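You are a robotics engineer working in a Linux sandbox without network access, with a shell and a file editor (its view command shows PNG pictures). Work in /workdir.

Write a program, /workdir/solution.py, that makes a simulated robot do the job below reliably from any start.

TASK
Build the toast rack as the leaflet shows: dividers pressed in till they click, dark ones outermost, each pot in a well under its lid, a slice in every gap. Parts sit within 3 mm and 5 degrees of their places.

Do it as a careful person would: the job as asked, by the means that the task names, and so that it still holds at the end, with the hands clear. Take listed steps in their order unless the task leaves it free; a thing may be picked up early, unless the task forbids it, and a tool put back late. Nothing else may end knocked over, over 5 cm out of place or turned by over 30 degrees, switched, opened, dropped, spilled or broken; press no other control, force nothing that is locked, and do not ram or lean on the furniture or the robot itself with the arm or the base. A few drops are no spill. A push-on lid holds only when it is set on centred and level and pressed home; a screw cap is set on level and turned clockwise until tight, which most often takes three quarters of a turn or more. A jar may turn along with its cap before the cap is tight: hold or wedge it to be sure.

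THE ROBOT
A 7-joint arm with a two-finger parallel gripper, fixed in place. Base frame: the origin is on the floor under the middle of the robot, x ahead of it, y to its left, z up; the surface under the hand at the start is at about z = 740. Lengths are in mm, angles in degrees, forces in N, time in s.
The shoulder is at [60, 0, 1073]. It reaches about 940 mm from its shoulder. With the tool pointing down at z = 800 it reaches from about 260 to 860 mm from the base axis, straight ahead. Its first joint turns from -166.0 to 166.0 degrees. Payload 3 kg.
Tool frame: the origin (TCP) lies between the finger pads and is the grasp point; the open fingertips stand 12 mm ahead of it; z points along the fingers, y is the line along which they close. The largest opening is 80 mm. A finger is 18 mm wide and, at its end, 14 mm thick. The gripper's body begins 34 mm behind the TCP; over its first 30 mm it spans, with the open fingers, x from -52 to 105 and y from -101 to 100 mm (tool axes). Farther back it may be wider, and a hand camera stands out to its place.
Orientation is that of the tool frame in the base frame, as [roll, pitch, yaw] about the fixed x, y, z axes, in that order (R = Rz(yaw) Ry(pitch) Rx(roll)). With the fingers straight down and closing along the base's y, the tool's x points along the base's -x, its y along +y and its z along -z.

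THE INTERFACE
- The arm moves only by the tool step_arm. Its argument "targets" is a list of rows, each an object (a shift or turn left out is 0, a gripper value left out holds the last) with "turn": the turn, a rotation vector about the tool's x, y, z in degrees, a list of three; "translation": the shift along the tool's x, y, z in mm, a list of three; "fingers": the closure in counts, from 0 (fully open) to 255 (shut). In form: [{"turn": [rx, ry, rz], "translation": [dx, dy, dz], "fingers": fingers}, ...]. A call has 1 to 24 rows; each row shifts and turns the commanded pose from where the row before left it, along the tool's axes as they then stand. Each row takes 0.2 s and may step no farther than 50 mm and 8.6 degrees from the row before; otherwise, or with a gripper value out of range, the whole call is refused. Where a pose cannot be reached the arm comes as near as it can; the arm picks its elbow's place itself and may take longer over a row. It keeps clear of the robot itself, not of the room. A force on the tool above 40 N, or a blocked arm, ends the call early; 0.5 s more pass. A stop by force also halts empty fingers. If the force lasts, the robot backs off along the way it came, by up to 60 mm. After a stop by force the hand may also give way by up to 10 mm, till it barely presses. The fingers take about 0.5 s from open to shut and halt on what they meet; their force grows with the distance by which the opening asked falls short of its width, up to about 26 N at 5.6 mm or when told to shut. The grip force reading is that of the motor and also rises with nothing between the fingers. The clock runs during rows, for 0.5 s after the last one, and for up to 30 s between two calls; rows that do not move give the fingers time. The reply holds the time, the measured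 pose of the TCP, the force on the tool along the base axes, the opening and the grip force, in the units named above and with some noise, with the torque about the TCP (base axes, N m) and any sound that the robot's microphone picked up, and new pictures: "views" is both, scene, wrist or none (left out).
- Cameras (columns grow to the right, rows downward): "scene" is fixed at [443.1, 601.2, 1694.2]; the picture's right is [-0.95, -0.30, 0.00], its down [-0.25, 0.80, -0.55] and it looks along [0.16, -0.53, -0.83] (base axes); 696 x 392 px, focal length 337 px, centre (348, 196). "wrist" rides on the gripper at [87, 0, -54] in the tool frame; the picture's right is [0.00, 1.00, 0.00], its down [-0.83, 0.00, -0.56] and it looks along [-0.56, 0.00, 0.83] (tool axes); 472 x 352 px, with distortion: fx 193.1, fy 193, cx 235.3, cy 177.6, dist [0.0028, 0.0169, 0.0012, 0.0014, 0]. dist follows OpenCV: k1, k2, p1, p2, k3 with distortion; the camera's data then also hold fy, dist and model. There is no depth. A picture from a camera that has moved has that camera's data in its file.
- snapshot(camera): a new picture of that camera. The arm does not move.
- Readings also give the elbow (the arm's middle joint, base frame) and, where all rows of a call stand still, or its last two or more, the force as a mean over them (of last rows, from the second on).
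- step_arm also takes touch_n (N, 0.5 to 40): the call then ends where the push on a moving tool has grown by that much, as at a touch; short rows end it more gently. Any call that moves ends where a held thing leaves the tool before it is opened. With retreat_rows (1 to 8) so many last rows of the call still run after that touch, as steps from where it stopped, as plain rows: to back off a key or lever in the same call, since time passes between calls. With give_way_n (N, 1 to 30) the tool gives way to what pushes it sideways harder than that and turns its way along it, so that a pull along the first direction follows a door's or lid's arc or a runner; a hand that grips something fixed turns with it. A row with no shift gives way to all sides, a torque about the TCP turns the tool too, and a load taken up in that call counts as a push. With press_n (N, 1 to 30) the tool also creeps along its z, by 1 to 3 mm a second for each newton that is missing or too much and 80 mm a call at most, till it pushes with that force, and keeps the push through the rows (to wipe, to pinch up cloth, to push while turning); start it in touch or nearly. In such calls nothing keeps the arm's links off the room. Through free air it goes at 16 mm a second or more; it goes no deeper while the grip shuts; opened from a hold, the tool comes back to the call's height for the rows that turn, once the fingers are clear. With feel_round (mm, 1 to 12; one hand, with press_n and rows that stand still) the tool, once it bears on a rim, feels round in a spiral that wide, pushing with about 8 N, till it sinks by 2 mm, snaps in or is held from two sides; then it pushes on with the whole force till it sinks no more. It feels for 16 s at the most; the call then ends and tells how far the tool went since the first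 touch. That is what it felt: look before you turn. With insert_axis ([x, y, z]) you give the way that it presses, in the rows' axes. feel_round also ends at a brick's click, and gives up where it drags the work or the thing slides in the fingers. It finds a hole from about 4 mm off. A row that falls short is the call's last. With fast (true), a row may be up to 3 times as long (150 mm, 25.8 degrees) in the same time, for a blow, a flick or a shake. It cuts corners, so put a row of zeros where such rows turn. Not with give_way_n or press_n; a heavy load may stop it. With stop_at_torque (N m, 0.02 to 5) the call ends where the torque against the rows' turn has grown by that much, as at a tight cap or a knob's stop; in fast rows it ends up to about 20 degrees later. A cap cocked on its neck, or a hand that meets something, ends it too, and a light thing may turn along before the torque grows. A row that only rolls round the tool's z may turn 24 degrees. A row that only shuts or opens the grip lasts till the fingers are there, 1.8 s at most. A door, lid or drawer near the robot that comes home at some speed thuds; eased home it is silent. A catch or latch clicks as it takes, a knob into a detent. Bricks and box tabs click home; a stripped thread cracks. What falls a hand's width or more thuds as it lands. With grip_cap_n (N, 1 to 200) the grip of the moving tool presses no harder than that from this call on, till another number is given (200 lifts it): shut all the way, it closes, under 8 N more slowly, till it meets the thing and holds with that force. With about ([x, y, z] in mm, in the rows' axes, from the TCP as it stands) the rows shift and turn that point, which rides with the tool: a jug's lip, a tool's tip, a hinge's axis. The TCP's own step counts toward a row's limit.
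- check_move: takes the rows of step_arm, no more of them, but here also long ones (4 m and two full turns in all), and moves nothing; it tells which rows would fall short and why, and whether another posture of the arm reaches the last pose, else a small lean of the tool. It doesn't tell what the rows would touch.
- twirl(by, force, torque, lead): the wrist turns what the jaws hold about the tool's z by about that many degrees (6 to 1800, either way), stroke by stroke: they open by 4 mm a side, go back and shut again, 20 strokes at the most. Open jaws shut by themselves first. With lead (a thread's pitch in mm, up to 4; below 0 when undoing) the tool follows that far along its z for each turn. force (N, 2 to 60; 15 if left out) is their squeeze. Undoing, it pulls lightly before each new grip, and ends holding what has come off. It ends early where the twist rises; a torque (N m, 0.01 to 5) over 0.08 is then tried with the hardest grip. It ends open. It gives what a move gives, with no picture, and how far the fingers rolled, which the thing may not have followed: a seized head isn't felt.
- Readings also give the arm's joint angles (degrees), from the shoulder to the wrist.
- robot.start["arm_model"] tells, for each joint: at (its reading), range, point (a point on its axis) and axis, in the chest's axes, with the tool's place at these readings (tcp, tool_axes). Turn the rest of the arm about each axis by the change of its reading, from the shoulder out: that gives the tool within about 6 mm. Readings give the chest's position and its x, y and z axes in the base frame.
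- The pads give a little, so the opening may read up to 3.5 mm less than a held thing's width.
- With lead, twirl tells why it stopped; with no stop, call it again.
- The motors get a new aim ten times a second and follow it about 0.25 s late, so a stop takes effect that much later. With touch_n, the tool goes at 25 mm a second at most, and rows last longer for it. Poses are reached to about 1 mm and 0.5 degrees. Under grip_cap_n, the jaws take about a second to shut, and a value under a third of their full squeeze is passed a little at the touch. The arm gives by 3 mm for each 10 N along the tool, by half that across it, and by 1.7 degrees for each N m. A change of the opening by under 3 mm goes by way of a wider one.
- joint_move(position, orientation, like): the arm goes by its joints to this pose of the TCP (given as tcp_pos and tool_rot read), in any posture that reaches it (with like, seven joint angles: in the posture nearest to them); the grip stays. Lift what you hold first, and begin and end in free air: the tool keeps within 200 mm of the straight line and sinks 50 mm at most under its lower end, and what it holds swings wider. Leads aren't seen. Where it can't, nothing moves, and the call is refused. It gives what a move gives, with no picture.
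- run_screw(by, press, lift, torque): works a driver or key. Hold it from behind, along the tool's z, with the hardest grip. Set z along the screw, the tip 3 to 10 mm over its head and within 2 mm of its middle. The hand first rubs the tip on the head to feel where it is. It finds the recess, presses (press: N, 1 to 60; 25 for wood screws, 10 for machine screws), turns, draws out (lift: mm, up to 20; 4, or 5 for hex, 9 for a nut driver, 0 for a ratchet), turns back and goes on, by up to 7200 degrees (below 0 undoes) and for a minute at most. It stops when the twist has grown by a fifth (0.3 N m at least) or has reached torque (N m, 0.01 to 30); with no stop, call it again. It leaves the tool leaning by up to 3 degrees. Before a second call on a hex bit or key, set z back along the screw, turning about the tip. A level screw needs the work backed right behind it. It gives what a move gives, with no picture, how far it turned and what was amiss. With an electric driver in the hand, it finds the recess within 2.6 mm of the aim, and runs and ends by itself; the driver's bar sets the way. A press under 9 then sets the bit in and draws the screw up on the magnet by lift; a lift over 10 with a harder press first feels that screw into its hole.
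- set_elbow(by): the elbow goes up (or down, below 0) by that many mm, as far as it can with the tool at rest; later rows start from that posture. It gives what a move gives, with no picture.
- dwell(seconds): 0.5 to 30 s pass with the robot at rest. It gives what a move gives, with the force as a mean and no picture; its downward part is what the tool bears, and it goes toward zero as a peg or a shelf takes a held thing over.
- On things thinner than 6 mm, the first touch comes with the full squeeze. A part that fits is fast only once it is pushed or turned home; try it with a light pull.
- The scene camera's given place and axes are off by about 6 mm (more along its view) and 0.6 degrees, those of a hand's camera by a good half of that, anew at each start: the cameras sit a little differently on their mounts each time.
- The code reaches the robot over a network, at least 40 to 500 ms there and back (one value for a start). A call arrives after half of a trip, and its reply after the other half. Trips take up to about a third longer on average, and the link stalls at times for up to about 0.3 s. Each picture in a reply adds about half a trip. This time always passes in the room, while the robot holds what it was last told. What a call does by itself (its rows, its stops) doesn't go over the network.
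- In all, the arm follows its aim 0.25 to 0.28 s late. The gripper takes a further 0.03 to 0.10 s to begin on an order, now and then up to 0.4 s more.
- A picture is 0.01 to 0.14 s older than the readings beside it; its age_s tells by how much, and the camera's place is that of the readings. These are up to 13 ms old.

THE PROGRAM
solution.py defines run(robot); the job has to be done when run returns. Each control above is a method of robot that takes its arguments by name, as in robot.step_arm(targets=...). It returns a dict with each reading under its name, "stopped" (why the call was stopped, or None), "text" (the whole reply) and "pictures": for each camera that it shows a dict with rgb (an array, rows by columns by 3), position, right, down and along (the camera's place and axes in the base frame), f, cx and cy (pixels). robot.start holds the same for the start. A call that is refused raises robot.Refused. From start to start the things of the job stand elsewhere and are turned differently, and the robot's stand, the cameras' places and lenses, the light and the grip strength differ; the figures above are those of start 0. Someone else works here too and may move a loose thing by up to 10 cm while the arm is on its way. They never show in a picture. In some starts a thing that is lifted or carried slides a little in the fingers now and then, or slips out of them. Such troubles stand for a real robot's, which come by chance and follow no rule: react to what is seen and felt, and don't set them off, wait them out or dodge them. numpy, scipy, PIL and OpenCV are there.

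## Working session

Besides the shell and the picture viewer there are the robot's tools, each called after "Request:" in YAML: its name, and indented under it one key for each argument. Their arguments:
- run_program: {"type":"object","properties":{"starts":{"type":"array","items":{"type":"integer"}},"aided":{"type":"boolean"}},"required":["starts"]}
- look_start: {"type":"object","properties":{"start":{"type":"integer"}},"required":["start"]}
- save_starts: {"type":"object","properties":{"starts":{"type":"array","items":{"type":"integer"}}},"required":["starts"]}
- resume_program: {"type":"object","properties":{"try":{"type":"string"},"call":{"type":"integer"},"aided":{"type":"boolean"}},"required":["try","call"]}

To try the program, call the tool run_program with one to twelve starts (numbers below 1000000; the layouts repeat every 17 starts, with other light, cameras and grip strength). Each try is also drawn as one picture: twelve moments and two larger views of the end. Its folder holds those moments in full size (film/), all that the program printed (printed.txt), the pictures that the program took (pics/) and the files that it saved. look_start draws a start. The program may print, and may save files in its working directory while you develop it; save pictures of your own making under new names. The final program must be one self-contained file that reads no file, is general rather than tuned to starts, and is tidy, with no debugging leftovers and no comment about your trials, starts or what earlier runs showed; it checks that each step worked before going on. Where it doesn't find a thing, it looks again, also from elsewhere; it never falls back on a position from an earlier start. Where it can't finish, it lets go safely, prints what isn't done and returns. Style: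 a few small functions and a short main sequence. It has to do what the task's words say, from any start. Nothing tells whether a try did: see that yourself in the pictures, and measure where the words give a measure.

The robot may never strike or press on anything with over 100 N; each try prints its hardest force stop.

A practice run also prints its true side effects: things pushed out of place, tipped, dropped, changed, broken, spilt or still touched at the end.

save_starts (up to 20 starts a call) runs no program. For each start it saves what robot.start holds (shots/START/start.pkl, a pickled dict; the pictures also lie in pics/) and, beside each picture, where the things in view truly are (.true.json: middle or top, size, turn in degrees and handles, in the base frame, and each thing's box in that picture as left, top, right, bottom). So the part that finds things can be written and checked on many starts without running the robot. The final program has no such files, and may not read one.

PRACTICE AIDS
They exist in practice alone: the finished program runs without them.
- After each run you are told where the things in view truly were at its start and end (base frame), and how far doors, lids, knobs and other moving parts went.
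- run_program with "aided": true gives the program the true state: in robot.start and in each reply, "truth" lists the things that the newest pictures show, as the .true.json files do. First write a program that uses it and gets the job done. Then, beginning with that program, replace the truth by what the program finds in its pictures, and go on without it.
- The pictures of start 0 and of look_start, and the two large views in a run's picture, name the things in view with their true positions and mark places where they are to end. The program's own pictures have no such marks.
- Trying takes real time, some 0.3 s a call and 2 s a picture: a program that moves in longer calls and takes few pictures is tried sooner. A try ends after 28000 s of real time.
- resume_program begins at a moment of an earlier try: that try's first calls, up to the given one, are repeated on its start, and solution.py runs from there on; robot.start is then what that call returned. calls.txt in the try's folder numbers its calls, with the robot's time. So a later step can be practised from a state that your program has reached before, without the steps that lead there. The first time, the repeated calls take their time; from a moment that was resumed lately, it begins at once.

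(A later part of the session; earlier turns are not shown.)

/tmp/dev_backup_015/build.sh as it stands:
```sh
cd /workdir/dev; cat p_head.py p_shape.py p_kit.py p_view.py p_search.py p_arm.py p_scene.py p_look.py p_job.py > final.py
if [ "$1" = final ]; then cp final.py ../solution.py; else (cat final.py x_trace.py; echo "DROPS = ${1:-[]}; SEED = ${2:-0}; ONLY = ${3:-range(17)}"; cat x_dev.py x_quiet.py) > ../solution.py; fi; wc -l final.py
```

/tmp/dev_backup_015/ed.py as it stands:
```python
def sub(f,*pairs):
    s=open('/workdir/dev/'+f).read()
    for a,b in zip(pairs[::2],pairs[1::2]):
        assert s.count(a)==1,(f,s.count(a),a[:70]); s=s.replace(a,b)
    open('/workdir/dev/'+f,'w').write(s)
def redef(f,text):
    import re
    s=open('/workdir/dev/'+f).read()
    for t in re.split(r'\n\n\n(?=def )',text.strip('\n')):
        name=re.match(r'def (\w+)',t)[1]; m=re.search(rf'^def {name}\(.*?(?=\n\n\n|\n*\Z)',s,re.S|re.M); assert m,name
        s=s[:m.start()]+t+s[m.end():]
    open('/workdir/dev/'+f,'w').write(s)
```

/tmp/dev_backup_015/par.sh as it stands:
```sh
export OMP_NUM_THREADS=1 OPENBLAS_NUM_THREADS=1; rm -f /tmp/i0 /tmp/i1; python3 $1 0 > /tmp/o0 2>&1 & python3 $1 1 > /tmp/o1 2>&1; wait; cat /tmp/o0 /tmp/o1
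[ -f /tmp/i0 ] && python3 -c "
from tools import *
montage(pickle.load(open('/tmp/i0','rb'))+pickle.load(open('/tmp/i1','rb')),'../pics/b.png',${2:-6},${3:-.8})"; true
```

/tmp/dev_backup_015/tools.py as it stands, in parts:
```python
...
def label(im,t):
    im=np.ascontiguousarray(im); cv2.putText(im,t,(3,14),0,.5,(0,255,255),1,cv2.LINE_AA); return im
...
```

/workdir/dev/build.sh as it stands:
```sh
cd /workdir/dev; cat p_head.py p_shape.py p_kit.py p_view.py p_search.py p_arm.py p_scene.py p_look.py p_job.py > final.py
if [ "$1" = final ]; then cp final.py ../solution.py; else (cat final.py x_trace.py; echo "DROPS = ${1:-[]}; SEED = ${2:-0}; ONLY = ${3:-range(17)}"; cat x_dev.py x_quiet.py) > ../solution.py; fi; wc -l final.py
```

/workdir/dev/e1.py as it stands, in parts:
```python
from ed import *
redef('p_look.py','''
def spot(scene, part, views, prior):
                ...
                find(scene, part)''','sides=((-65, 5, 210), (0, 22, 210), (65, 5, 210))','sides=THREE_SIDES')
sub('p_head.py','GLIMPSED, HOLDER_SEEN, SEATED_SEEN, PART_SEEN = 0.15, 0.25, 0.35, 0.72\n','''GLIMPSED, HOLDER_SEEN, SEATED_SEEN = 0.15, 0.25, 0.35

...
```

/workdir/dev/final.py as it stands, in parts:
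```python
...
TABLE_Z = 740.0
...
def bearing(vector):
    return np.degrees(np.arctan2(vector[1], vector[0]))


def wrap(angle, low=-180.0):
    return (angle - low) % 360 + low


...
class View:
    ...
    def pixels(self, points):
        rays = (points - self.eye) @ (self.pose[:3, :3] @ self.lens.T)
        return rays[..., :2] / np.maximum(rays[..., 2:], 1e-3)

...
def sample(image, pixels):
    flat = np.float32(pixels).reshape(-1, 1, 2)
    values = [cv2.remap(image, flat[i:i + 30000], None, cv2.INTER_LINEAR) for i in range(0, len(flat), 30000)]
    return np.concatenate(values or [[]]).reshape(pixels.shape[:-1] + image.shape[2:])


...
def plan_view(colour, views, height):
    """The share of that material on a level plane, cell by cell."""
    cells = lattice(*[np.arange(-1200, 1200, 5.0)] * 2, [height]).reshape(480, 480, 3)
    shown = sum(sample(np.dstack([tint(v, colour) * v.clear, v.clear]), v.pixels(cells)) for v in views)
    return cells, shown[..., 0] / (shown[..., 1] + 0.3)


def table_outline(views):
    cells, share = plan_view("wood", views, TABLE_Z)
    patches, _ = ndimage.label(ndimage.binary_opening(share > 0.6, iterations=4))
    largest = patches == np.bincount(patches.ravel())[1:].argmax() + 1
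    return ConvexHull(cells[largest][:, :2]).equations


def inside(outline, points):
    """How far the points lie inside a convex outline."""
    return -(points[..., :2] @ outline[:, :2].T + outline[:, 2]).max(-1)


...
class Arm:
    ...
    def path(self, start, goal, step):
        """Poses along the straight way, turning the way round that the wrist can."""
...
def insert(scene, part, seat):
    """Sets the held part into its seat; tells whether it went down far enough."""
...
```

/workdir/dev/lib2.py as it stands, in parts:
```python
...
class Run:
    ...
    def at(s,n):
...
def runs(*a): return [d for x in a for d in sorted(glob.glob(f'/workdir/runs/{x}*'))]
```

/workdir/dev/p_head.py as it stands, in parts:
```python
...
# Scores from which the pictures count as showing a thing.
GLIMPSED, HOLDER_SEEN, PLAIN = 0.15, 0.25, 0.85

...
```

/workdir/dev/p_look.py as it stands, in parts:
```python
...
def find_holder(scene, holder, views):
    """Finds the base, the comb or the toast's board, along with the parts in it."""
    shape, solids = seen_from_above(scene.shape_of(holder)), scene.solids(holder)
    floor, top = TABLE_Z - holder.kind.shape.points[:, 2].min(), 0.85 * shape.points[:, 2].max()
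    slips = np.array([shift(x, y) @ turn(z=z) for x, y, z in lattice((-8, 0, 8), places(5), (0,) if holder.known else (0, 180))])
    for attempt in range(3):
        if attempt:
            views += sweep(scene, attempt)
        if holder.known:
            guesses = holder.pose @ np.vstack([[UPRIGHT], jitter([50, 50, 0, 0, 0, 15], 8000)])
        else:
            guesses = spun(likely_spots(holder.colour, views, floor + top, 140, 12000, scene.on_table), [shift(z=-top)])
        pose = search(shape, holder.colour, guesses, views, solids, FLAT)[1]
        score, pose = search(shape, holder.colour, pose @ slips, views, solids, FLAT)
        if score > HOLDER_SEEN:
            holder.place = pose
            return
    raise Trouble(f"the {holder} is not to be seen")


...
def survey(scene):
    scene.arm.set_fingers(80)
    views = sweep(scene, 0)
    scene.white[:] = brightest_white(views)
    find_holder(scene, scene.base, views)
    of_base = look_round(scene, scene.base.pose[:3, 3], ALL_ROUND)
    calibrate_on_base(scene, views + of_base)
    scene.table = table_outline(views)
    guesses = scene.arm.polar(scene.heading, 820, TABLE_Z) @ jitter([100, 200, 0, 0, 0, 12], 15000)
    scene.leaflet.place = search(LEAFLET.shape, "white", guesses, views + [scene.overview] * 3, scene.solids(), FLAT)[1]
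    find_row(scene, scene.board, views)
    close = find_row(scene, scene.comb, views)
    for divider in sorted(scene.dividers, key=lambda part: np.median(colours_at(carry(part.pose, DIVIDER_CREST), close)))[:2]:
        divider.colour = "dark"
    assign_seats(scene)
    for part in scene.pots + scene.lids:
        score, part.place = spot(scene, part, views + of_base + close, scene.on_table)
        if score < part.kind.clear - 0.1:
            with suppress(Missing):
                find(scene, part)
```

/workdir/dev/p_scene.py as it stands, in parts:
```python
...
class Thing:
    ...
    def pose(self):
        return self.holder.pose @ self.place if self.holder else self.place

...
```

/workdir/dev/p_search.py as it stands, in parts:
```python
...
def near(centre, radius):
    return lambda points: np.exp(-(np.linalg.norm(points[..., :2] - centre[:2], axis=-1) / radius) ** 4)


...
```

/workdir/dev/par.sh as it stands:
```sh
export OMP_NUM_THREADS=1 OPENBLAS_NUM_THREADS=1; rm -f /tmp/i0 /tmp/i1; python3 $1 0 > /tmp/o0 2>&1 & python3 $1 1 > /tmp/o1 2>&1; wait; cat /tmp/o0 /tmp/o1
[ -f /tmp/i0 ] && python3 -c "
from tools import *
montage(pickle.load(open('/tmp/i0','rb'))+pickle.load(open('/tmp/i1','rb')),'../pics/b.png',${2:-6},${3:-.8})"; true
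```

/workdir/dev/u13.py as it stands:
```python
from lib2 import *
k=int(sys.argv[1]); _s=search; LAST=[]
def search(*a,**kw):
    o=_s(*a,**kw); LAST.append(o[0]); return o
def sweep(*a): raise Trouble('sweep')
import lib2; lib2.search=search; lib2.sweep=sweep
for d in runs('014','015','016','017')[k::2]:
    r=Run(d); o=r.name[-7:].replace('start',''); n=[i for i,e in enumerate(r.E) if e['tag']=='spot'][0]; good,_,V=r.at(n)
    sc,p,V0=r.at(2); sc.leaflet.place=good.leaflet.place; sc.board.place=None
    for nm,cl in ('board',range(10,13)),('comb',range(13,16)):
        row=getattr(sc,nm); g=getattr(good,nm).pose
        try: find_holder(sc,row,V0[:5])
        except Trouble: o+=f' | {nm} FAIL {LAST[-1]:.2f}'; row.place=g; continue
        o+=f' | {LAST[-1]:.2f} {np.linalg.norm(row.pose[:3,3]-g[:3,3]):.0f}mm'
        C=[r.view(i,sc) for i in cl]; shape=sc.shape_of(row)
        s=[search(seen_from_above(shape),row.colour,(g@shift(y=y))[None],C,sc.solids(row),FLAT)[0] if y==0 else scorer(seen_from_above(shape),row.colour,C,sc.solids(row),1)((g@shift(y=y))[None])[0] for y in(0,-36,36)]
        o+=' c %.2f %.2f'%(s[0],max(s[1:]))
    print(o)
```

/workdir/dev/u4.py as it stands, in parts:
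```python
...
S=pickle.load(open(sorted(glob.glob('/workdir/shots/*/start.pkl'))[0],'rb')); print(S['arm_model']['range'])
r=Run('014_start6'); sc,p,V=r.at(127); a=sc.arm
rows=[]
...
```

```bash
cd /workdir/dev && cat > u14.py <<'EOF'
from lib2 import *
k=int(sys.argv[1]); ims=[]; seen=set()
R=[d for d in runs('015','016','017') if d[-2:] not in seen and not seen.add(d[-2:])]
for d in R[k::2]:
    r=Run(d); sc,p,V=r.at(1); V=V[:5]; n=[i for i,e in enumerate(r.E) if e['tag']=='plan'][0]; good=r.at(n)[0]
    cells,share=plan_view('wood',V,TABLE_Z); T=table_outline(V); ins=inside(T,cells)
    sh=sum(sample(np.dstack([v.rgb*v.clear[...,None],v.clear]),v.pixels(cells)) for v in V); im=np.uint8((1.2*sh[...,:3]/(sh[...,3:]+.01)).clip(0,255))
    m=share>.6; im[m,2]=200; im[abs(ins)<6]=(0,255,0)
    for t in good.base,good.board,good.comb: im[np.linalg.norm(cells[...,:2]-t.pose[:2,3],axis=-1)<20]=(255,0,0)
    ims.append(label(im[40:440,230:].transpose(1,0,2).copy(),r.name[-2:]))
pickle.dump(ims,open(f'/tmp/i{k}','wb'))
EOF
bash par.sh u14.py 5 .7
```

```text
(no output)
```

View /workdir/pics/b.png

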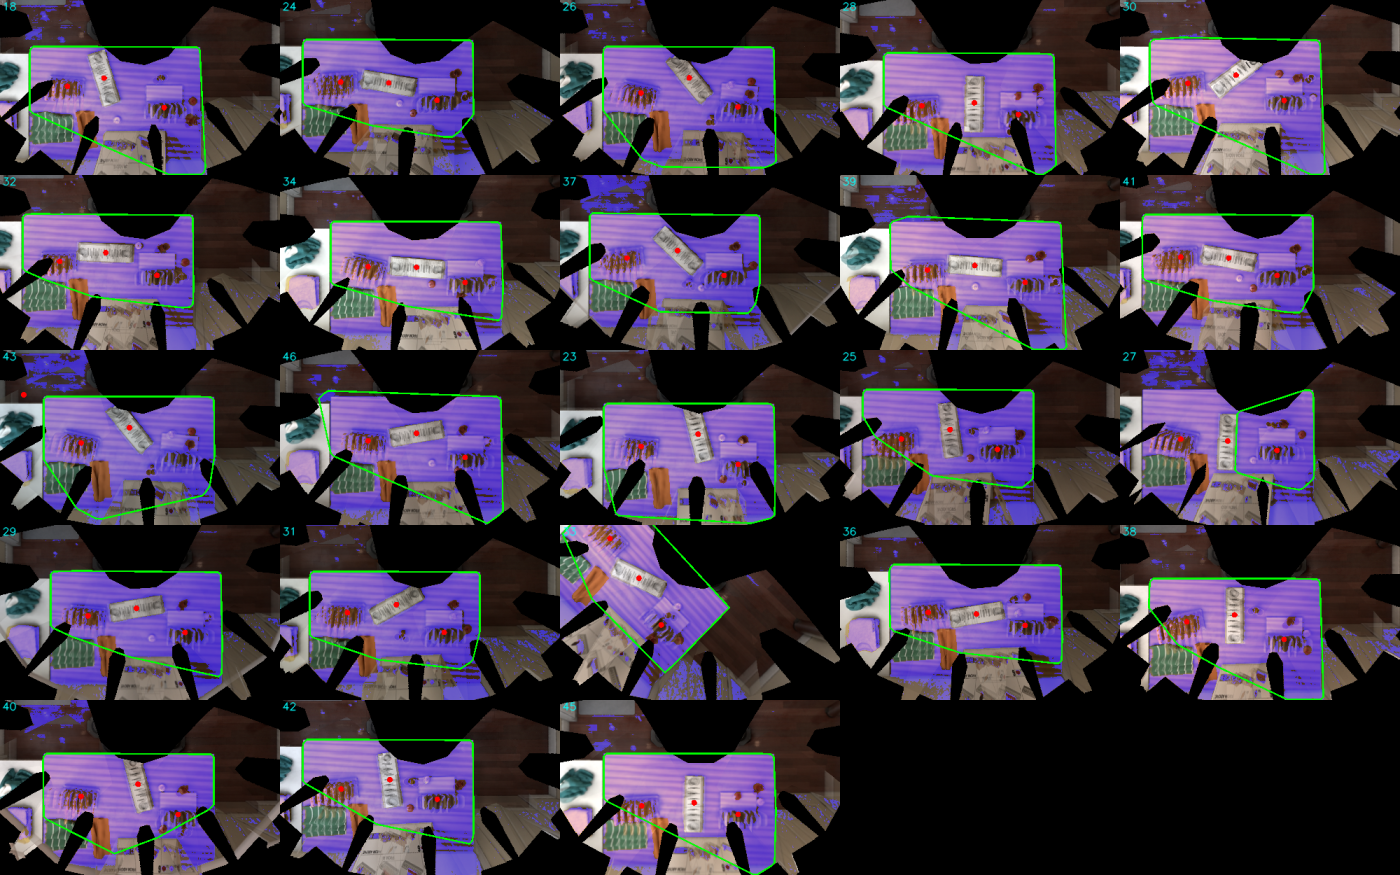

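```bash
cd /workdir/dev && cat > /tmp/e.py <<'EOF'
import sys,re; sys.path.insert(0,'/workdir/dev')
from ed import *
redef('p_search.py','''
def table_outline(views, point):
    """The sides of the rectangle round the wood that adjoins the point."""
    cells, share = plan_view("wood", views, TABLE_Z)
    wood, bridge = ndimage.binary_opening(share > 0.6, iterations=4), near(point, 120)(cells) > 0.3
    patches, _ = ndimage.label(wood | bridge)
    top = cells[wood & (patches == patches[bridge][0])]
    return ConvexHull(cv2.boxPoints(cv2.minAreaRect(np.float32(top[:, :2])))).equations
''')
sub('p_look.py','table_outline(views)','table_outline(views, scene.base.middle)')
sub('u14.py','table_outline(V)','table_outline(V,sc.base.middle)')
sub('u13.py','sc.board.place=None\n','sc.board.place=None; sc.table=table_outline(V0[:5],sc.base.middle); E=sc.table; o+=" T%.0f %.0fx%.0f"%(wrap(bearing(E[0])*4)/4,*sorted(-E[i,2]-E[j,2] for i in range(4) for j in range(i) if E[i,:2]@E[j,:2]<-.9))\n','        C=[r.view','        continue\n        C=[r.view')
EOF
python3 /tmp/e.py; bash par.sh u13.py | paste - - -
```

```text
_3 T-5 749x1252 | 0.51 1mm | 0.41 0mm	_5 T-0 602x1222 | 0.36 1mm | 0.41 1mm	18 T-0 911x1260 | 0.37 0mm | 0.48 0mm
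24 T-0 691x1224 | 0.50 1mm | 0.43 0mm	26 T-0 860x1239 | 0.38 1mm | 0.41 1mm	28 T-0 865x1234 | 0.35 1mm | 0.39 1mm
30 T-1 961x1269 | 0.43 1mm | 0.46 0mm	32 T-1 660x1225 | 0.28 1mm | 0.46 0mm	18 T0 915x1260 | 0.38 0mm | 0.48 0mm
27 T-4 744x1265 | 0.34 1mm | 0.40 0mm	36 T-0 700x1238 | 0.44 1mm | 0.44 1mm	38 T0 865x1245 | 0.48 1mm | 0.42 0mm
27 T-4 710x1265 | 0.35 1mm | 0.41 0mm	40 T0 715x1220 | 0.38 1mm | 0.38 1mm	42 T-0 740x1223 | 0.39 1mm | 0.45 0mm
45 T0 865x1230 | 0.39 1mm | 0.38 1mm	_4 T-0 705x1234 | 0.47 1mm | 0.41 6mm	_6 T-15 839x1600 | 0.32 0mm | 0.42 1mm
23 T0 855x1225 | 0.35 1mm | 0.34 1mm	25 T-0 696x1224 | 0.51 1mm | 0.44 1mm	27 T-4 714x1260 | 0.36 0mm | 0.41 0mm
29 T-1 745x1230 | 0.39 1mm | 0.44 1mm	31 T-0 691x1218 | 0.44 1mm | 0.42 0mm	33 T43 680x1263 | 0.54 1mm | 0.41 1mm
25 T-0 701x1228 | 0.51 1mm | 0.45 0mm	34 T-1 700x1239 | 0.33 0mm | 0.38 0mm	37 T-1 701x1221 | 0.52 1mm | 0.44 1mm
39 T-2 916x1293 | 0.45 0mm | 0.41 1mm	36 T-0 705x1233 | 0.43 1mm | 0.43 1mm	41 T-0 696x1228 | 0.51 1mm | 0.44 0mm
43 T0 875x1220 | 0.37 1mm | 0.35 1187mm	46 T-2 907x1342 | 0.38 0mm | 0.47 1mm	
```

```bash
cd /workdir/dev && python3 - <<'EOF'
from ed import *
sub('p_head.py','GLIMPSED, HOLDER_SEEN, PLAIN = 0.15, 0.25, 0.85','GLIMPSED, HOLDER_SEEN, PLAIN = 0.15, 0.22, 0.85')
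sub('p_look.py','''        if score > HOLDER_SEEN:
            row.place''','''        if score > HOLDER_SEEN + 0.05 * (3 - attempt):
            row.place''')
from lib2 import *
import lib2
for it in 4,6,8:
    o=''
    for d in runs('014_start6','014_start3','017_start46','016_start39','017_start27','014_start5'):
        r=Run(d); sc,p,V=r.at(1); cells, share = plan_view("wood", V[:5], TABLE_Z)
        wood, bridge = ndimage.binary_opening(share > 0.6, iterations=it), near(sc.base.middle, 120)(cells) > 0.3
        patches, _ = ndimage.label(wood | bridge); top = cells[wood & (patches == patches[bridge][0])]
        R=cv2.minAreaRect(np.float32(top[:, :2])); o+=' %.0fx%.0f %.0f |'%(*R[1],R[2])
    print(it,o)
EOF
```

```text
4  1600x839 75 | 1252x749 85 | 1342x907 88 | 1293x916 88 | 1265x710 86 | 1222x602 90 |
6  1578x838 75 | 1226x717 89 | 1297x709 88 | 1283x915 88 | 1236x707 89 | 1222x602 90 |
8  1526x726 75 | 1226x716 89 | 1232x690 90 | 1225x636 88 | 1236x706 89 | 1222x602 90 |
```

```bash
cd /workdir/dev && sed -i 's/iterations=4), near/iterations=6), near/' p_search.py && bash build.sh "[(range(7),1),([7,8],2),([9,10],2)]" 2 "range(17)"
```

```text
1392 final.py
```

Request:
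run_program:
  starts: [43,44,47,48,49,50,51,52]
  aided: true

```text
start 43: the program ran to its end; ended at 1065 s after 549 calls; force stops 0; side effects: none; picture: runs/018_start43/film.png
truly, at the start (base frame, mm): marble base middle [503.0, -78.0, 753.0], turned -140.0 degrees; jam pot middle [609.0, 336.0, 774.0], turned 55.0 degrees; jam pot lid middle [529.0, 363.0, 754.0], turned 3.0 degrees; honey pot middle [789.0, 75.0, 764.0], turned -115.0 degrees; honey pot lid middle [549.0, 219.0, 764.0], turned 33.0 degrees; toast slice middle [632.0, -336.0, 804.0], turned -13.0 degrees; toast slice middle [624.0, -371.0, 804.0], turned -13.0 degrees; toast slice middle [615.0, -406.0, 804.0], turned -13.0 degrees; toast slice middle [607.0, -441.0, 804.0], turned -13.0 degrees; toast slice middle [599.0, -476.0, 804.0], turned -13.0 degrees; toast slice middle [590.0, -511.0, 804.0], turned -13.0 degrees; end divider middle [713.0, 306.0, 789.0], turned -95.0 degrees; rack divider middle [719.0, 378.0, 789.0], turned -95.0 degrees; rack divider middle [716.0, 342.0, 789.0], turned -95.0 degrees; rack divider middle [710.0, 270.0, 789.0], turned -95.0 degrees; rack divider middle [704.0, 198.0, 789.0], turned -95.0 degrees
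truly, at the end (base frame, mm): marble base middle [502.0, -78.0, 753.0], turned -140.0 degrees; jam pot middle [618.0, 19.0, 776.0], turned 54.0 degrees; jam pot lid middle [620.0, 19.0, 807.0], turned 36.0 degrees; honey pot middle [385.0, -174.0, 776.0], turned -91.0 degrees; honey pot lid middle [385.0, -175.0, 807.0], turned 16.0 degrees; toast slice middle [572.0, -20.0, 818.0], turned -50.0 degrees; toast slice middle [544.0, -43.0, 818.0], turned -50.0 degrees; toast slice middle [515.0, -66.0, 818.0], turned -50.0 degrees; toast slice middle [488.0, -89.0, 818.0], turned -50.0 degrees; toast slice middle [432.0, -135.0, 818.0], turned -51.0 degrees; toast slice middle [461.0, -112.0, 818.0], turned -50.0 degrees; end divider middle [585.0, -9.0, 791.0], turned -140.0 degrees; rack divider middle [557.0, -32.0, 791.0], turned -140.0 degrees; rack divider middle [530.0, -55.0, 791.0], turned -140.0 degrees; rack divider middle [502.0, -78.0, 791.0], turned -140.0 degrees; rack divider middle [474.0, -101.0, 791.0], turned -140.0 degrees

start 44: the program ran to its end; ended at 1135 s after 524 calls; force stops 0; side effects: none; picture: runs/018_start44/film.png
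truly, at the start (base frame, mm): marble base middle [598.0, -233.0, 753.0], turned 179.0 degrees; jam pot middle [482.0, 163.0, 769.0], turned -147.0 degrees; jam pot lid middle [551.0, 296.0, 754.0], turned 154.0 degrees; honey pot middle [493.0, 76.0, 771.0], turned -171.0 degrees; honey pot lid middle [730.0, -50.0, 754.0], turned -99.0 degrees; toast slice middle [604.0, -480.0, 804.0], turned -13.0 degrees; toast slice middle [596.0, -515.0, 804.0], turned -13.0 degrees; toast slice middle [588.0, -550.0, 804.0], turned -13.0 degrees; toast slice middle [579.0, -585.0, 804.0], turned -13.0 degrees; toast slice middle [571.0, -620.0, 804.0], turned -13.0 degrees; toast slice middle [563.0, -655.0, 804.0], turned -13.0 degrees; end divider middle [665.0, 156.0, 789.0], turned -90.0 degrees; rack divider middle [665.0, 228.0, 789.0], turned -90.0 degrees; rack divider middle [665.0, 192.0, 789.0], turned -90.0 degrees; rack divider middle [665.0, 120.0, 789.0], turned -90.0 degrees; rack divider middle [665.0, 48.0, 789.0], turned -90.0 degrees
truly, at the end (base frame, mm): marble base middle [598.0, -232.0, 753.0], turned 178.0 degrees; jam pot middle [749.0, -236.0, 776.0], turned 110.0 degrees; jam pot lid middle [749.0, -237.0, 807.0], turned 105.0 degrees; honey pot middle [447.0, -228.0, 776.0], turned 169.0 degrees; honey pot lid middle [447.0, -229.0, 807.0], turned -103.0 degrees; toast slice middle [508.0, -229.0, 818.0], turned -92.0 degrees; toast slice middle [688.0, -234.0, 818.0], turned -91.0 degrees; toast slice middle [544.0, -230.0, 818.0], turned -92.0 degrees; toast slice middle [652.0, -234.0, 818.0], turned -91.0 degrees; toast slice middle [580.0, -231.0, 818.0], turned -92.0 degrees; toast slice middle [615.0, -232.0, 818.0], turned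 -91.0 degrees; rack divider middle [670.0, -234.0, 791.0], turned 179.0 degrees; rack divider middle [634.0, -233.0, 791.0], turned 178.0 degrees; rack divider middle [598.0, -232.0, 791.0], turned 178.0 degrees; rack divider middle [562.0, -231.0, 791.0], turned 178.0 degrees; rack divider middle [526.0, -230.0, 791.0], turned 179.0 degrees

start 47: the program ran to its end; ended at 1278 s after 609 calls; force stops 0; side effects: none; picture: runs/018_start47/film.png
truly, at the start (base frame, mm): marble base middle [484.0, -174.0, 753.0], turned -54.0 degrees; jam pot middle [508.0, 248.0, 774.0], turned -43.0 degrees; jam pot lid middle [474.0, 133.0, 754.0], turned -32.0 degrees; honey pot middle [506.0, 346.0, 764.0], turned 162.0 degrees; honey pot lid middle [645.0, 375.0, 754.0], turned 157.0 degrees; toast slice middle [534.0, -429.0, 804.0], turned 6.0 degrees; toast slice middle [538.0, -465.0, 804.0], turned 6.0 degrees; toast slice middle [541.0, -500.0, 804.0], turned 6.0 degrees; toast slice middle [545.0, -536.0, 804.0], turned 6.0 degrees; toast slice middle [548.0, -572.0, 804.0], turned 6.0 degrees; toast slice middle [552.0, -608.0, 804.0], turned 6.0 degrees; end divider middle [665.0, 206.0, 789.0], turned -90.0 degrees; rack divider middle [665.0, 278.0, 789.0], turned -90.0 degrees; rack divider middle [665.0, 242.0, 789.0], turned -90.0 degrees; rack divider middle [665.0, 170.0, 789.0], turned -90.0 degrees; rack divider middle [665.0, 98.0, 789.0], turned -90.0 degrees
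truly, at the end (base frame, mm): marble base middle [483.0, -174.0, 753.0], turned -54.0 degrees; jam pot middle [394.0, -52.0, 776.0], turned 163.0 degrees; jam pot lid middle [394.0, -52.0, 807.0], turned -83.0 degrees; honey pot middle [573.0, -296.0, 776.0], turned 62.0 degrees; honey pot lid middle [573.0, -296.0, 807.0], turned 99.0 degrees; toast slice middle [431.0, -101.0, 818.0], turned 36.0 degrees; toast slice middle [452.0, -130.0, 818.0], turned 36.0 degrees; toast slice middle [472.0, -160.0, 818.0], turned 36.0 degrees; toast slice middle [493.0, -189.0, 818.0], turned 37.0 degrees; toast slice middle [515.0, -218.0, 818.0], turned 36.0 degrees; toast slice middle [537.0, -246.0, 818.0], turned 36.0 degrees; end divider middle [419.0, -87.0, 791.0], turned -54.0 degrees; rack divider middle [505.0, -203.0, 791.0], turned -54.0 degrees; rack divider middle [526.0, -233.0, 791.0], turned -54.0 degrees; end divider middle [547.0, -262.0, 791.0], turned -54.0 degrees; ribbed bread board middle [543.0, -518.0, 758.0], turned -84.0 degrees

start 48: the program ran to its end; ended at 943 s after 519 calls; force stops 0; side effects: none; picture: runs/018_start48/film.png
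truly, at the start (base frame, mm): marble base middle [517.0, -171.0, 753.0], turned 118.0 degrees; jam pot middle [514.0, 229.0, 764.0], turned -102.0 degrees; jam pot lid middle [690.0, 333.0, 754.0], turned 162.0 degrees; honey pot middle [724.0, -131.0, 764.0], turned -67.0 degrees; honey pot lid middle [595.0, 236.0, 764.0], turned -4.0 degrees; toast slice middle [577.0, -430.0, 804.0], turned -2.0 degrees; toast slice middle [576.0, -466.0, 804.0], turned -2.0 degrees; toast slice middle [574.0, -502.0, 804.0], turned -2.0 degrees; toast slice middle [573.0, -538.0, 804.0], turned -2.0 degrees; toast slice middle [572.0, -574.0, 804.0], turned -2.0 degrees; toast slice middle [570.0, -610.0, 804.0], turned -2.0 degrees; end divider middle [715.0, 206.0, 789.0], turned -90.0 degrees; rack divider middle [715.0, 278.0, 789.0], turned -90.0 degrees; rack divider middle [715.0, 242.0, 789.0], turned -90.0 degrees; rack divider middle [715.0, 170.0, 789.0], turned -90.0 degrees; rack divider middle [715.0, 98.0, 789.0], turned -90.0 degrees
truly, at the end (base frame, mm): marble base middle [517.0, -172.0, 753.0], turned 118.0 degrees; jam pot lid middle [446.0, -37.0, 807.0], turned 80.0 degrees; honey pot middle [589.0, -305.0, 776.0], turned -112.0 degrees; honey pot lid middle [591.0, -306.0, 807.0], turned -101.0 degrees; toast slice middle [476.0, -93.0, 818.0], turned 28.0 degrees; toast slice middle [491.0, -125.0, 818.0], turned 28.0 degrees; toast slice middle [509.0, -156.0, 818.0], turned 28.0 degrees; toast slice middle [526.0, -188.0, 818.0], turned 28.0 degrees; toast slice middle [543.0, -220.0, 818.0], turned 28.0 degrees; toast slice middle [559.0, -251.0, 818.0], turned 29.0 degrees; rack divider middle [534.0, -203.0, 791.0], turned -62.0 degrees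; rack divider middle [551.0, -235.0, 791.0], turned -62.0 degrees; end divider middle [568.0, -267.0, 791.0], turned -62.0 degrees; ribbed bread board middle [574.0, -520.0, 758.0], turned -92.0 degrees; orange napkin middle [870.0, -385.0, 747.0], its own corners [[738.0, -425.0, 741.0], [995.0, -435.0, 741.0], [1001.0, -302.0, 741.0], [740.0, -326.0, 741.0]], 47% lying open

start 49: the program ran to its end; ended at 960 s after 498 calls; force stops 0; side effects: none; picture: runs/018_start49/film.png
truly, at the start (base frame, mm): marble base middle [503.0, -245.0, 753.0], turned 87.0 degrees; jam pot middle [471.0, 156.0, 764.0], turned 102.0 degrees; jam pot lid middle [572.0, 317.0, 754.0], turned -176.0 degrees; honey pot middle [665.0, 283.0, 764.0], turned 63.0 degrees; honey pot lid middle [455.0, -10.0, 754.0], turned -73.0 degrees; toast slice middle [565.0, -485.0, 804.0], turned 0.0 degrees; toast slice middle [565.0, -521.0, 804.0], turned 0.0 degrees; toast slice middle [565.0, -557.0, 804.0], turned 0.0 degrees; toast slice middle [565.0, -593.0, 804.0], turned 0.0 degrees; toast slice middle [565.0, -629.0, 804.0], turned 0.0 degrees; toast slice middle [565.0, -665.0, 804.0], turned 0.0 degrees; end divider middle [665.0, 156.0, 789.0], turned -90.0 degrees; rack divider middle [665.0, 228.0, 789.0], turned -90.0 degrees; rack divider middle [665.0, 192.0, 789.0], turned -90.0 degrees; rack divider middle [665.0, 120.0, 789.0], turned -90.0 degrees; rack divider middle [665.0, 48.0, 789.0], turned -90.0 degrees
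truly, at the end (base frame, mm): marble base middle [503.0, -245.0, 753.0], turned 87.0 degrees; jam pot middle [511.0, -93.0, 776.0], turned 0.0 degrees; jam pot lid middle [512.0, -94.0, 807.0], turned 73.0 degrees; honey pot middle [495.0, -395.0, 776.0], turned -94.0 degrees; honey pot lid middle [496.0, -396.0, 807.0], turned -126.0 degrees; toast slice middle [507.0, -155.0, 818.0], turned -3.0 degrees; toast slice middle [505.0, -191.0, 818.0], turned -3.0 degrees; toast slice middle [505.0, -226.0, 818.0], turned -2.0 degrees; toast slice middle [501.0, -263.0, 818.0], turned -3.0 degrees; toast slice middle [500.0, -299.0, 818.0], turned -3.0 degrees; toast slice middle [498.0, -335.0, 818.0], turned -3.0 degrees; end divider middle [508.0, -137.0, 791.0], turned -93.0 degrees; rack divider middle [505.0, -209.0, 791.0], turned -93.0 degrees; rack divider middle [503.0, -245.0, 791.0], turned -93.0 degrees; rack divider middle [501.0, -281.0, 791.0], turned -93.0 degrees; rack divider middle [499.0, -317.0, 791.0], turned -93.0 degrees

start 50: the program ran to its end; ended at 1066 s after 482 calls; force stops 0; side effects: none; picture: runs/018_start50/film.png
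truly, at the start (base frame, mm): marble base middle [327.0, -439.0, 753.0], turned 64.0 degrees; jam pot middle [739.0, -333.0, 764.0], turned 37.0 degrees; jam pot lid middle [767.0, -150.0, 754.0], turned -146.0 degrees; honey pot middle [588.0, -209.0, 774.0], turned -154.0 degrees; honey pot lid middle [529.0, -158.0, 755.0], turned -128.0 degrees; toast slice middle [108.0, -583.0, 804.0], turned -46.0 degrees; toast slice middle [83.0, -608.0, 804.0], turned -46.0 degrees; toast slice middle [57.0, -633.0, 804.0], turned -46.0 degrees; toast slice middle [31.0, -658.0, 804.0], turned -46.0 degrees; toast slice middle [5.0, -683.0, 804.0], turned -46.0 degrees; toast slice middle [-20.0, -709.0, 804.0], turned -46.0 degrees; end divider middle [687.0, -254.0, 789.0], turned -135.0 degrees; rack divider middle [738.0, -203.0, 789.0], turned -135.0 degrees; rack divider middle [712.0, -228.0, 789.0], turned -135.0 degrees; rack divider middle [661.0, -279.0, 789.0], turned -135.0 degrees; rack divider middle [610.0, -330.0, 789.0], turned -135.0 degrees
truly, at the end (base frame, mm): marble base middle [326.0, -439.0, 753.0], turned 64.0 degrees; jam pot lid middle [394.0, -305.0, 807.0], turned 148.0 degrees; honey pot middle [259.0, -573.0, 776.0], turned 111.0 degrees; honey pot lid middle [260.0, -575.0, 807.0], turned 111.0 degrees; toast slice middle [367.0, -358.0, 818.0], turned -26.0 degrees; toast slice middle [351.0, -390.0, 818.0], turned -26.0 degrees; toast slice middle [335.0, -422.0, 818.0], turned -26.0 degrees; toast slice middle [319.0, -455.0, 818.0], turned -26.0 degrees; toast slice middle [302.0, -487.0, 818.0], turned -26.0 degrees; toast slice middle [287.0, -520.0, 818.0], turned -26.0 degrees; end divider middle [374.0, -342.0, 791.0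], turned -116.0 degrees; rack divider middle [358.0, -374.0, 791.0], turned -116.0 degrees; rack divider middle [342.0, -406.0, 791.0], turned -116.0 degrees; rack divider middle [326.0, -439.0, 791.0], turned -116.0 degrees; rack divider middle [310.0, -471.0, 791.0], turned -116.0 degrees; rack divider middle [294.0, -503.0, 791.0], turned -116.0 degrees

start 51: the program ran to its end; ended at 1336 s after 683 calls; force stops 0; side effects: none; picture: runs/018_start51/film.png
truly, at the start (base frame, mm): marble base middle [606.0, -27.0, 753.0], turned -95.0 degrees; jam pot middle [799.0, 283.0, 764.0], turned -14.0 degrees; jam pot lid middle [724.0, 80.0, 754.0], turned -84.0 degrees; honey pot middle [693.0, 502.0, 764.0], turned -178.0 degrees; honey pot lid middle [571.0, 420.0, 764.0], turned -107.0 degrees; toast slice middle [625.0, -288.0, 804.0], turned -14.0 degrees; toast slice middle [616.0, -322.0, 804.0], turned -14.0 degrees; toast slice middle [607.0, -357.0, 804.0], turned -14.0 degrees; toast slice middle [598.0, -392.0, 804.0], turned -14.0 degrees; toast slice middle [589.0, -427.0, 804.0], turned -14.0 degrees; toast slice middle [580.0, -462.0, 804.0], turned -14.0 degrees; end divider middle [715.0, 356.0, 789.0], turned -90.0 degrees; rack divider middle [715.0, 428.0, 789.0], turned -90.0 degrees; rack divider middle [715.0, 392.0, 789.0], turned -90.0 degrees; rack divider middle [715.0, 320.0, 789.0], turned -90.0 degrees; rack divider middle [715.0, 248.0, 789.0], turned -90.0 degrees
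truly, at the end (base frame, mm): marble base middle [606.0, -27.0, 753.0], turned -95.0 degrees; jam pot middle [618.0, 124.0, 776.0], turned 132.0 degrees; jam pot lid middle [619.0, 125.0, 807.0], turned -86.0 degrees; honey pot middle [594.0, -176.0, 776.0], turned 20.0 degrees; honey pot lid middle [593.0, -177.0, 807.0], turned 144.0 degrees; toast slice middle [613.0, 62.0, 818.0], turned -5.0 degrees; toast slice middle [610.0, 27.0, 818.0], turned -4.0 degrees; toast slice middle [608.0, -9.0, 818.0], turned -5.0 degrees; toast slice middle [604.0, -45.0, 818.0], turned -5.0 degrees; toast slice middle [601.0, -81.0, 818.0], turned -4.0 degrees; toast slice middle [599.0, -117.0, 818.0], turned -4.0 degrees; end divider middle [615.0, 81.0, 791.0], turned -95.0 degrees; rack divider middle [603.0, -63.0, 791.0], turned -95.0 degrees; rack divider middle [600.0, -99.0, 791.0], turned -95.0 degrees; end divider middle [597.0, -135.0, 791.0], turned -95.0 degrees; ribbed bread board middle [603.0, -375.0, 758.0], turned -104.0 degrees

start 52: the program ran to its end; ended at 1243 s after 602 calls; force stops 0; side effects: none; picture: runs/018_start52/film.png
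truly, at the start (base frame, mm): marble base middle [504.0, -259.0, 753.0], turned 18.0 degrees; jam pot middle [785.0, 348.0, 764.0], turned 34.0 degrees; jam pot lid middle [666.0, 373.0, 754.0], turned -42.0 degrees; honey pot middle [506.0, 144.0, 764.0], turned -49.0 degrees; honey pot lid middle [800.0, -164.0, 754.0], turned -8.0 degrees; toast slice middle [571.0, -432.0, 804.0], turned -5.0 degrees; toast slice middle [568.0, -467.0, 804.0], turned -5.0 degrees; toast slice middle [565.0, -503.0, 804.0], turned -5.0 degrees; toast slice middle [562.0, -539.0, 804.0], turned -5.0 degrees; toast slice middle [559.0, -575.0, 804.0], turned -5.0 degrees; toast slice middle [556.0, -611.0, 804.0], turned -5.0 degrees; end divider middle [715.0, 206.0, 789.0], turned -90.0 degrees; rack divider middle [715.0, 278.0, 789.0], turned -90.0 degrees; rack divider middle [715.0, 242.0, 789.0], turned -90.0 degrees; rack divider middle [715.0, 170.0, 789.0], turned -90.0 degrees; rack divider middle [715.0, 98.0, 789.0], turned -90.0 degrees
truly, at the end (base frame, mm): marble base middle [504.0, -259.0, 753.0], turned 18.0 degrees; jam pot middle [647.0, -213.0, 776.0], turned 47.0 degrees; jam pot lid middle [648.0, -212.0, 807.0], turned -2.0 degrees; honey pot middle [359.0, -306.0, 776.0], turned -43.0 degrees; honey pot lid middle [361.0, -306.0, 807.0], turned 38.0 degrees; toast slice middle [419.0, -288.0, 818.0], turned -72.0 degrees; toast slice middle [590.0, -230.0, 818.0], turned -72.0 degrees; toast slice middle [453.0, -275.0, 818.0], turned -72.0 degrees; toast slice middle [556.0, -243.0, 818.0], turned -72.0 degrees; toast slice middle [487.0, -264.0, 818.0], turned -72.0 degrees; toast slice middle [521.0, -253.0, 818.0], turned -72.0 degrees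; rack divider middle [572.0, -236.0, 791.0], turned -162.0 degrees; rack divider middle [538.0, -248.0, 791.0], turned -162.0 degrees; rack divider middle [504.0, -259.0, 791.0], turned -162.0 degrees; rack divider middle [470.0, -270.0, 791.0], turned -162.0 degrees; end divider middle [401.0, -292.0, 791.0], turned -162.0 degrees
```

```bash
cd /workdir/dev; python3 ev2.py 018
```

```text
== 018_start43 The toast rack is built.  div 5 0.5mm 0d pot 2 1.7mm 0d lid 2 2.3mm 0d toa 6 1.4mm 1d 0 stops
   ldiv G11 DROP E42(0.97,t90,z746) G73 E50(0.82,t90,z782) G11 in
   jpot E76(1.16,t0,z774) G48 DROP E82(1.15,t0,z764) G48 in
   hpot E92(1.05,t0,z764) G48 DROP E98(1.20,t0,z764) G48 !close E102(1.01,t0,z764) G48 in
   jlid E113(1.04,t0,z754) G15 DROP E119(1.18,t0,z754) G15 in
   hlid E129(0.98,t1,z763) G15 DROP E135(1.09,t0,z754) G15 in
== 018_start44 The toast rack is built.  div 5 0.8mm 1d pot 2 1.3mm 0d lid 2 2.3mm 0d toa 6 1.2mm 1d 0 stops
   ddiv G11 DROP E61(0.77,t91,z772) D E66(0.88,t99,z758) G73 E71(0.90,t90,z746) G73 E76(0.95,t90,z782) G11 in
   jpot E86(1.10,t13,z769) G48 DROP E92(1.19,t0,z764) G48 in
   hpot E102(0.98,t29,z770) G48 DROP E108(1.26,t0,z764) G48 in
   jlid E118(1.11,t0,z754) G15 DROP E124(1.22,t0,z764) G15 in
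   hlid E134(0.89,t0,z754) G15 DROP E140(1.11,t0,z754) G15 in
== 018_start47 The toast rack is built.  div 6 1.0mm 1d pot 2 1.3mm 0d lid 2 1.3mm 0d toa 6 1.4mm 1d 0 stops
   ldiv G11 SLIP E34(0.96,t90,z746) G73 E39(1.21,t90,z746) G73 E47(0.85,t90,z782) G11 in
   ddiv G11 DROP E68(0.88,t90,z746) G73 !met E72(0.89,t90,z746) G73 !met E77(0.92,t90,z746) D E82(1.06,t90,z746) G73 E87(0.87,t90,z782) G11 in
   jpot E105(1.07,t2,z773) G48 DROP E111(1.11,t0,z764) G48 in
   hpot E121(1.19,t0,z764) G48 DROP E127(1.28,t0,z764) G48 in
   jlid E137(1.03,t0,z754) G15 DROP E143(1.18,t0,z754) G15 in
   hlid E153(0.99,t0,z754) G15 DROP E159(1.14,t0,z778) G15 in
== 018_start48 The toast rack is built.  div 6 0.8mm 0d pot 2 1.3mm 0d lid 2 3.2mm 0d toa 6 1.3mm 1d 0 stops
   ddiv G11 DROP E58(0.88,t0,z777) G11 in
   jpot E68(1.09,t0,z764) G48 DROP E74(1.28,t0,z764) G48 in
   hpot E84(1.18,t0,z764) G48 DROP E90(1.18,t0,z764) G48 in
   jlid E100(1.05,t0,z754) G15 DROP E106(1.19,t1,z763) G15 in
   hlid E116(1.00,t0,z764) G15 DROP E122(1.16,t0,z754) G15 in
== 018_start49 The toast rack is built.  div 5 0.8mm 0d pot 2 1.2mm 0d lid 2 1.1mm 0d toa 6 1.5mm 1d 0 stops
   ldiv G11 DROP E10(1.14,t90,z746) G73 E18(0.71,t90,z782) G11 in
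   jpot E76(1.11,t0,z764) G48 !moved E81(1.09,t0,z764) G48 DROP E86(1.18,t0,z764) G48 in
   hpot E97(1.16,t0,z764) G48 DROP E103(1.22,t0,z764) G48 in
   jlid E113(1.03,t0,z754) G15 DROP E119(1.16,t4,z754) G15 in
   hlid E129(0.89,t0,z754) G15 DROP E135(1.10,t0,z754) G15 in
== 018_start50 The toast rack is built.  div 5 0.7mm 0d pot 2 1.9mm 0d lid 2 2.5mm 0d toa 6 1.6mm 0d 0 stops
   ldiv G11 DROP E26(1.20,t90,z746) G73 E31(0.95,t90,z782) G11 in
   jpot E73(0.98,t0,z764) G48 DROP E79(0.91,t0,z788) G48 in
   hpot E89(1.00,t11,z772) G48 DROP E95(1.26,t0,z774) G48 in
   jlid E105(1.07,t0,z754) G15 DROP E111(1.17,t1,z763) G15 in
   hlid E121(1.06,t4,z755) G15 DROP E127(1.09,t40,z760) G15 in
== 018_start51 The toast rack is built.  div 5 0.6mm 0d pot 2 1.8mm 0d lid 2 1.6mm 0d toa 6 1.1mm 1d 0 stops
   ldiv G11 SLIP E10(0.93,t1,z790) G11 in
   ldiv G11 DROP E47(0.91,t180,z777) G11 E52(0.86,t90,z782) G11 in
   jpot E78(0.93,t0,z764) G48 DROP E84(0.99,t15,z789) G48 Hbase !shallow E96(1.17,t6,z778) G48 Hbase !shallow E108(1.09,t9,z780) G48 Hbase !shallow E120(1.18,t8,z779) G48 Hbase in
   hpot E133(1.13,t0,z764) G48 DROP E139(1.31,t0,z764) G48 in
   jlid E149(1.00,t0,z754) G15 DROP E155(1.18,t0,z778) G15 in
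   hlid E165(1.04,t2,z763) G15 DROP E171(1.18,t0,z754) G15 in
== 018_start52 The toast rack is built.  div 5 0.9mm 0d pot 2 1.4mm 0d lid 2 0.7mm 0d toa 6 1.3mm 0d 0 stops
   ldiv G11 SLIP E21(1.01,t88,z761) G73 E29(0.81,t90,z782) G11 in
   ldiv G11 DROP E53(0.55,t90,z755) G73 E58(0.88,t90,z782) G11 !slid E64(0.99,t0,z777) G11 in
   jpot E99(0.89,t0,z764) G48 DROP E105(1.03,t13,z785) G48 Hbase !shallow E117(1.10,t10,z779) G48 in
   hpot E127(1.09,t0,z764) G48 DROP E133(1.25,t0,z764) G48 in
   jlid E143(1.05,t0,z754) G15 DROP E149(1.19,t0,z754) G15 in
   hlid E159(0.90,t0,z754) G15 DROP E165(1.05,t0,z754) G15 in
```

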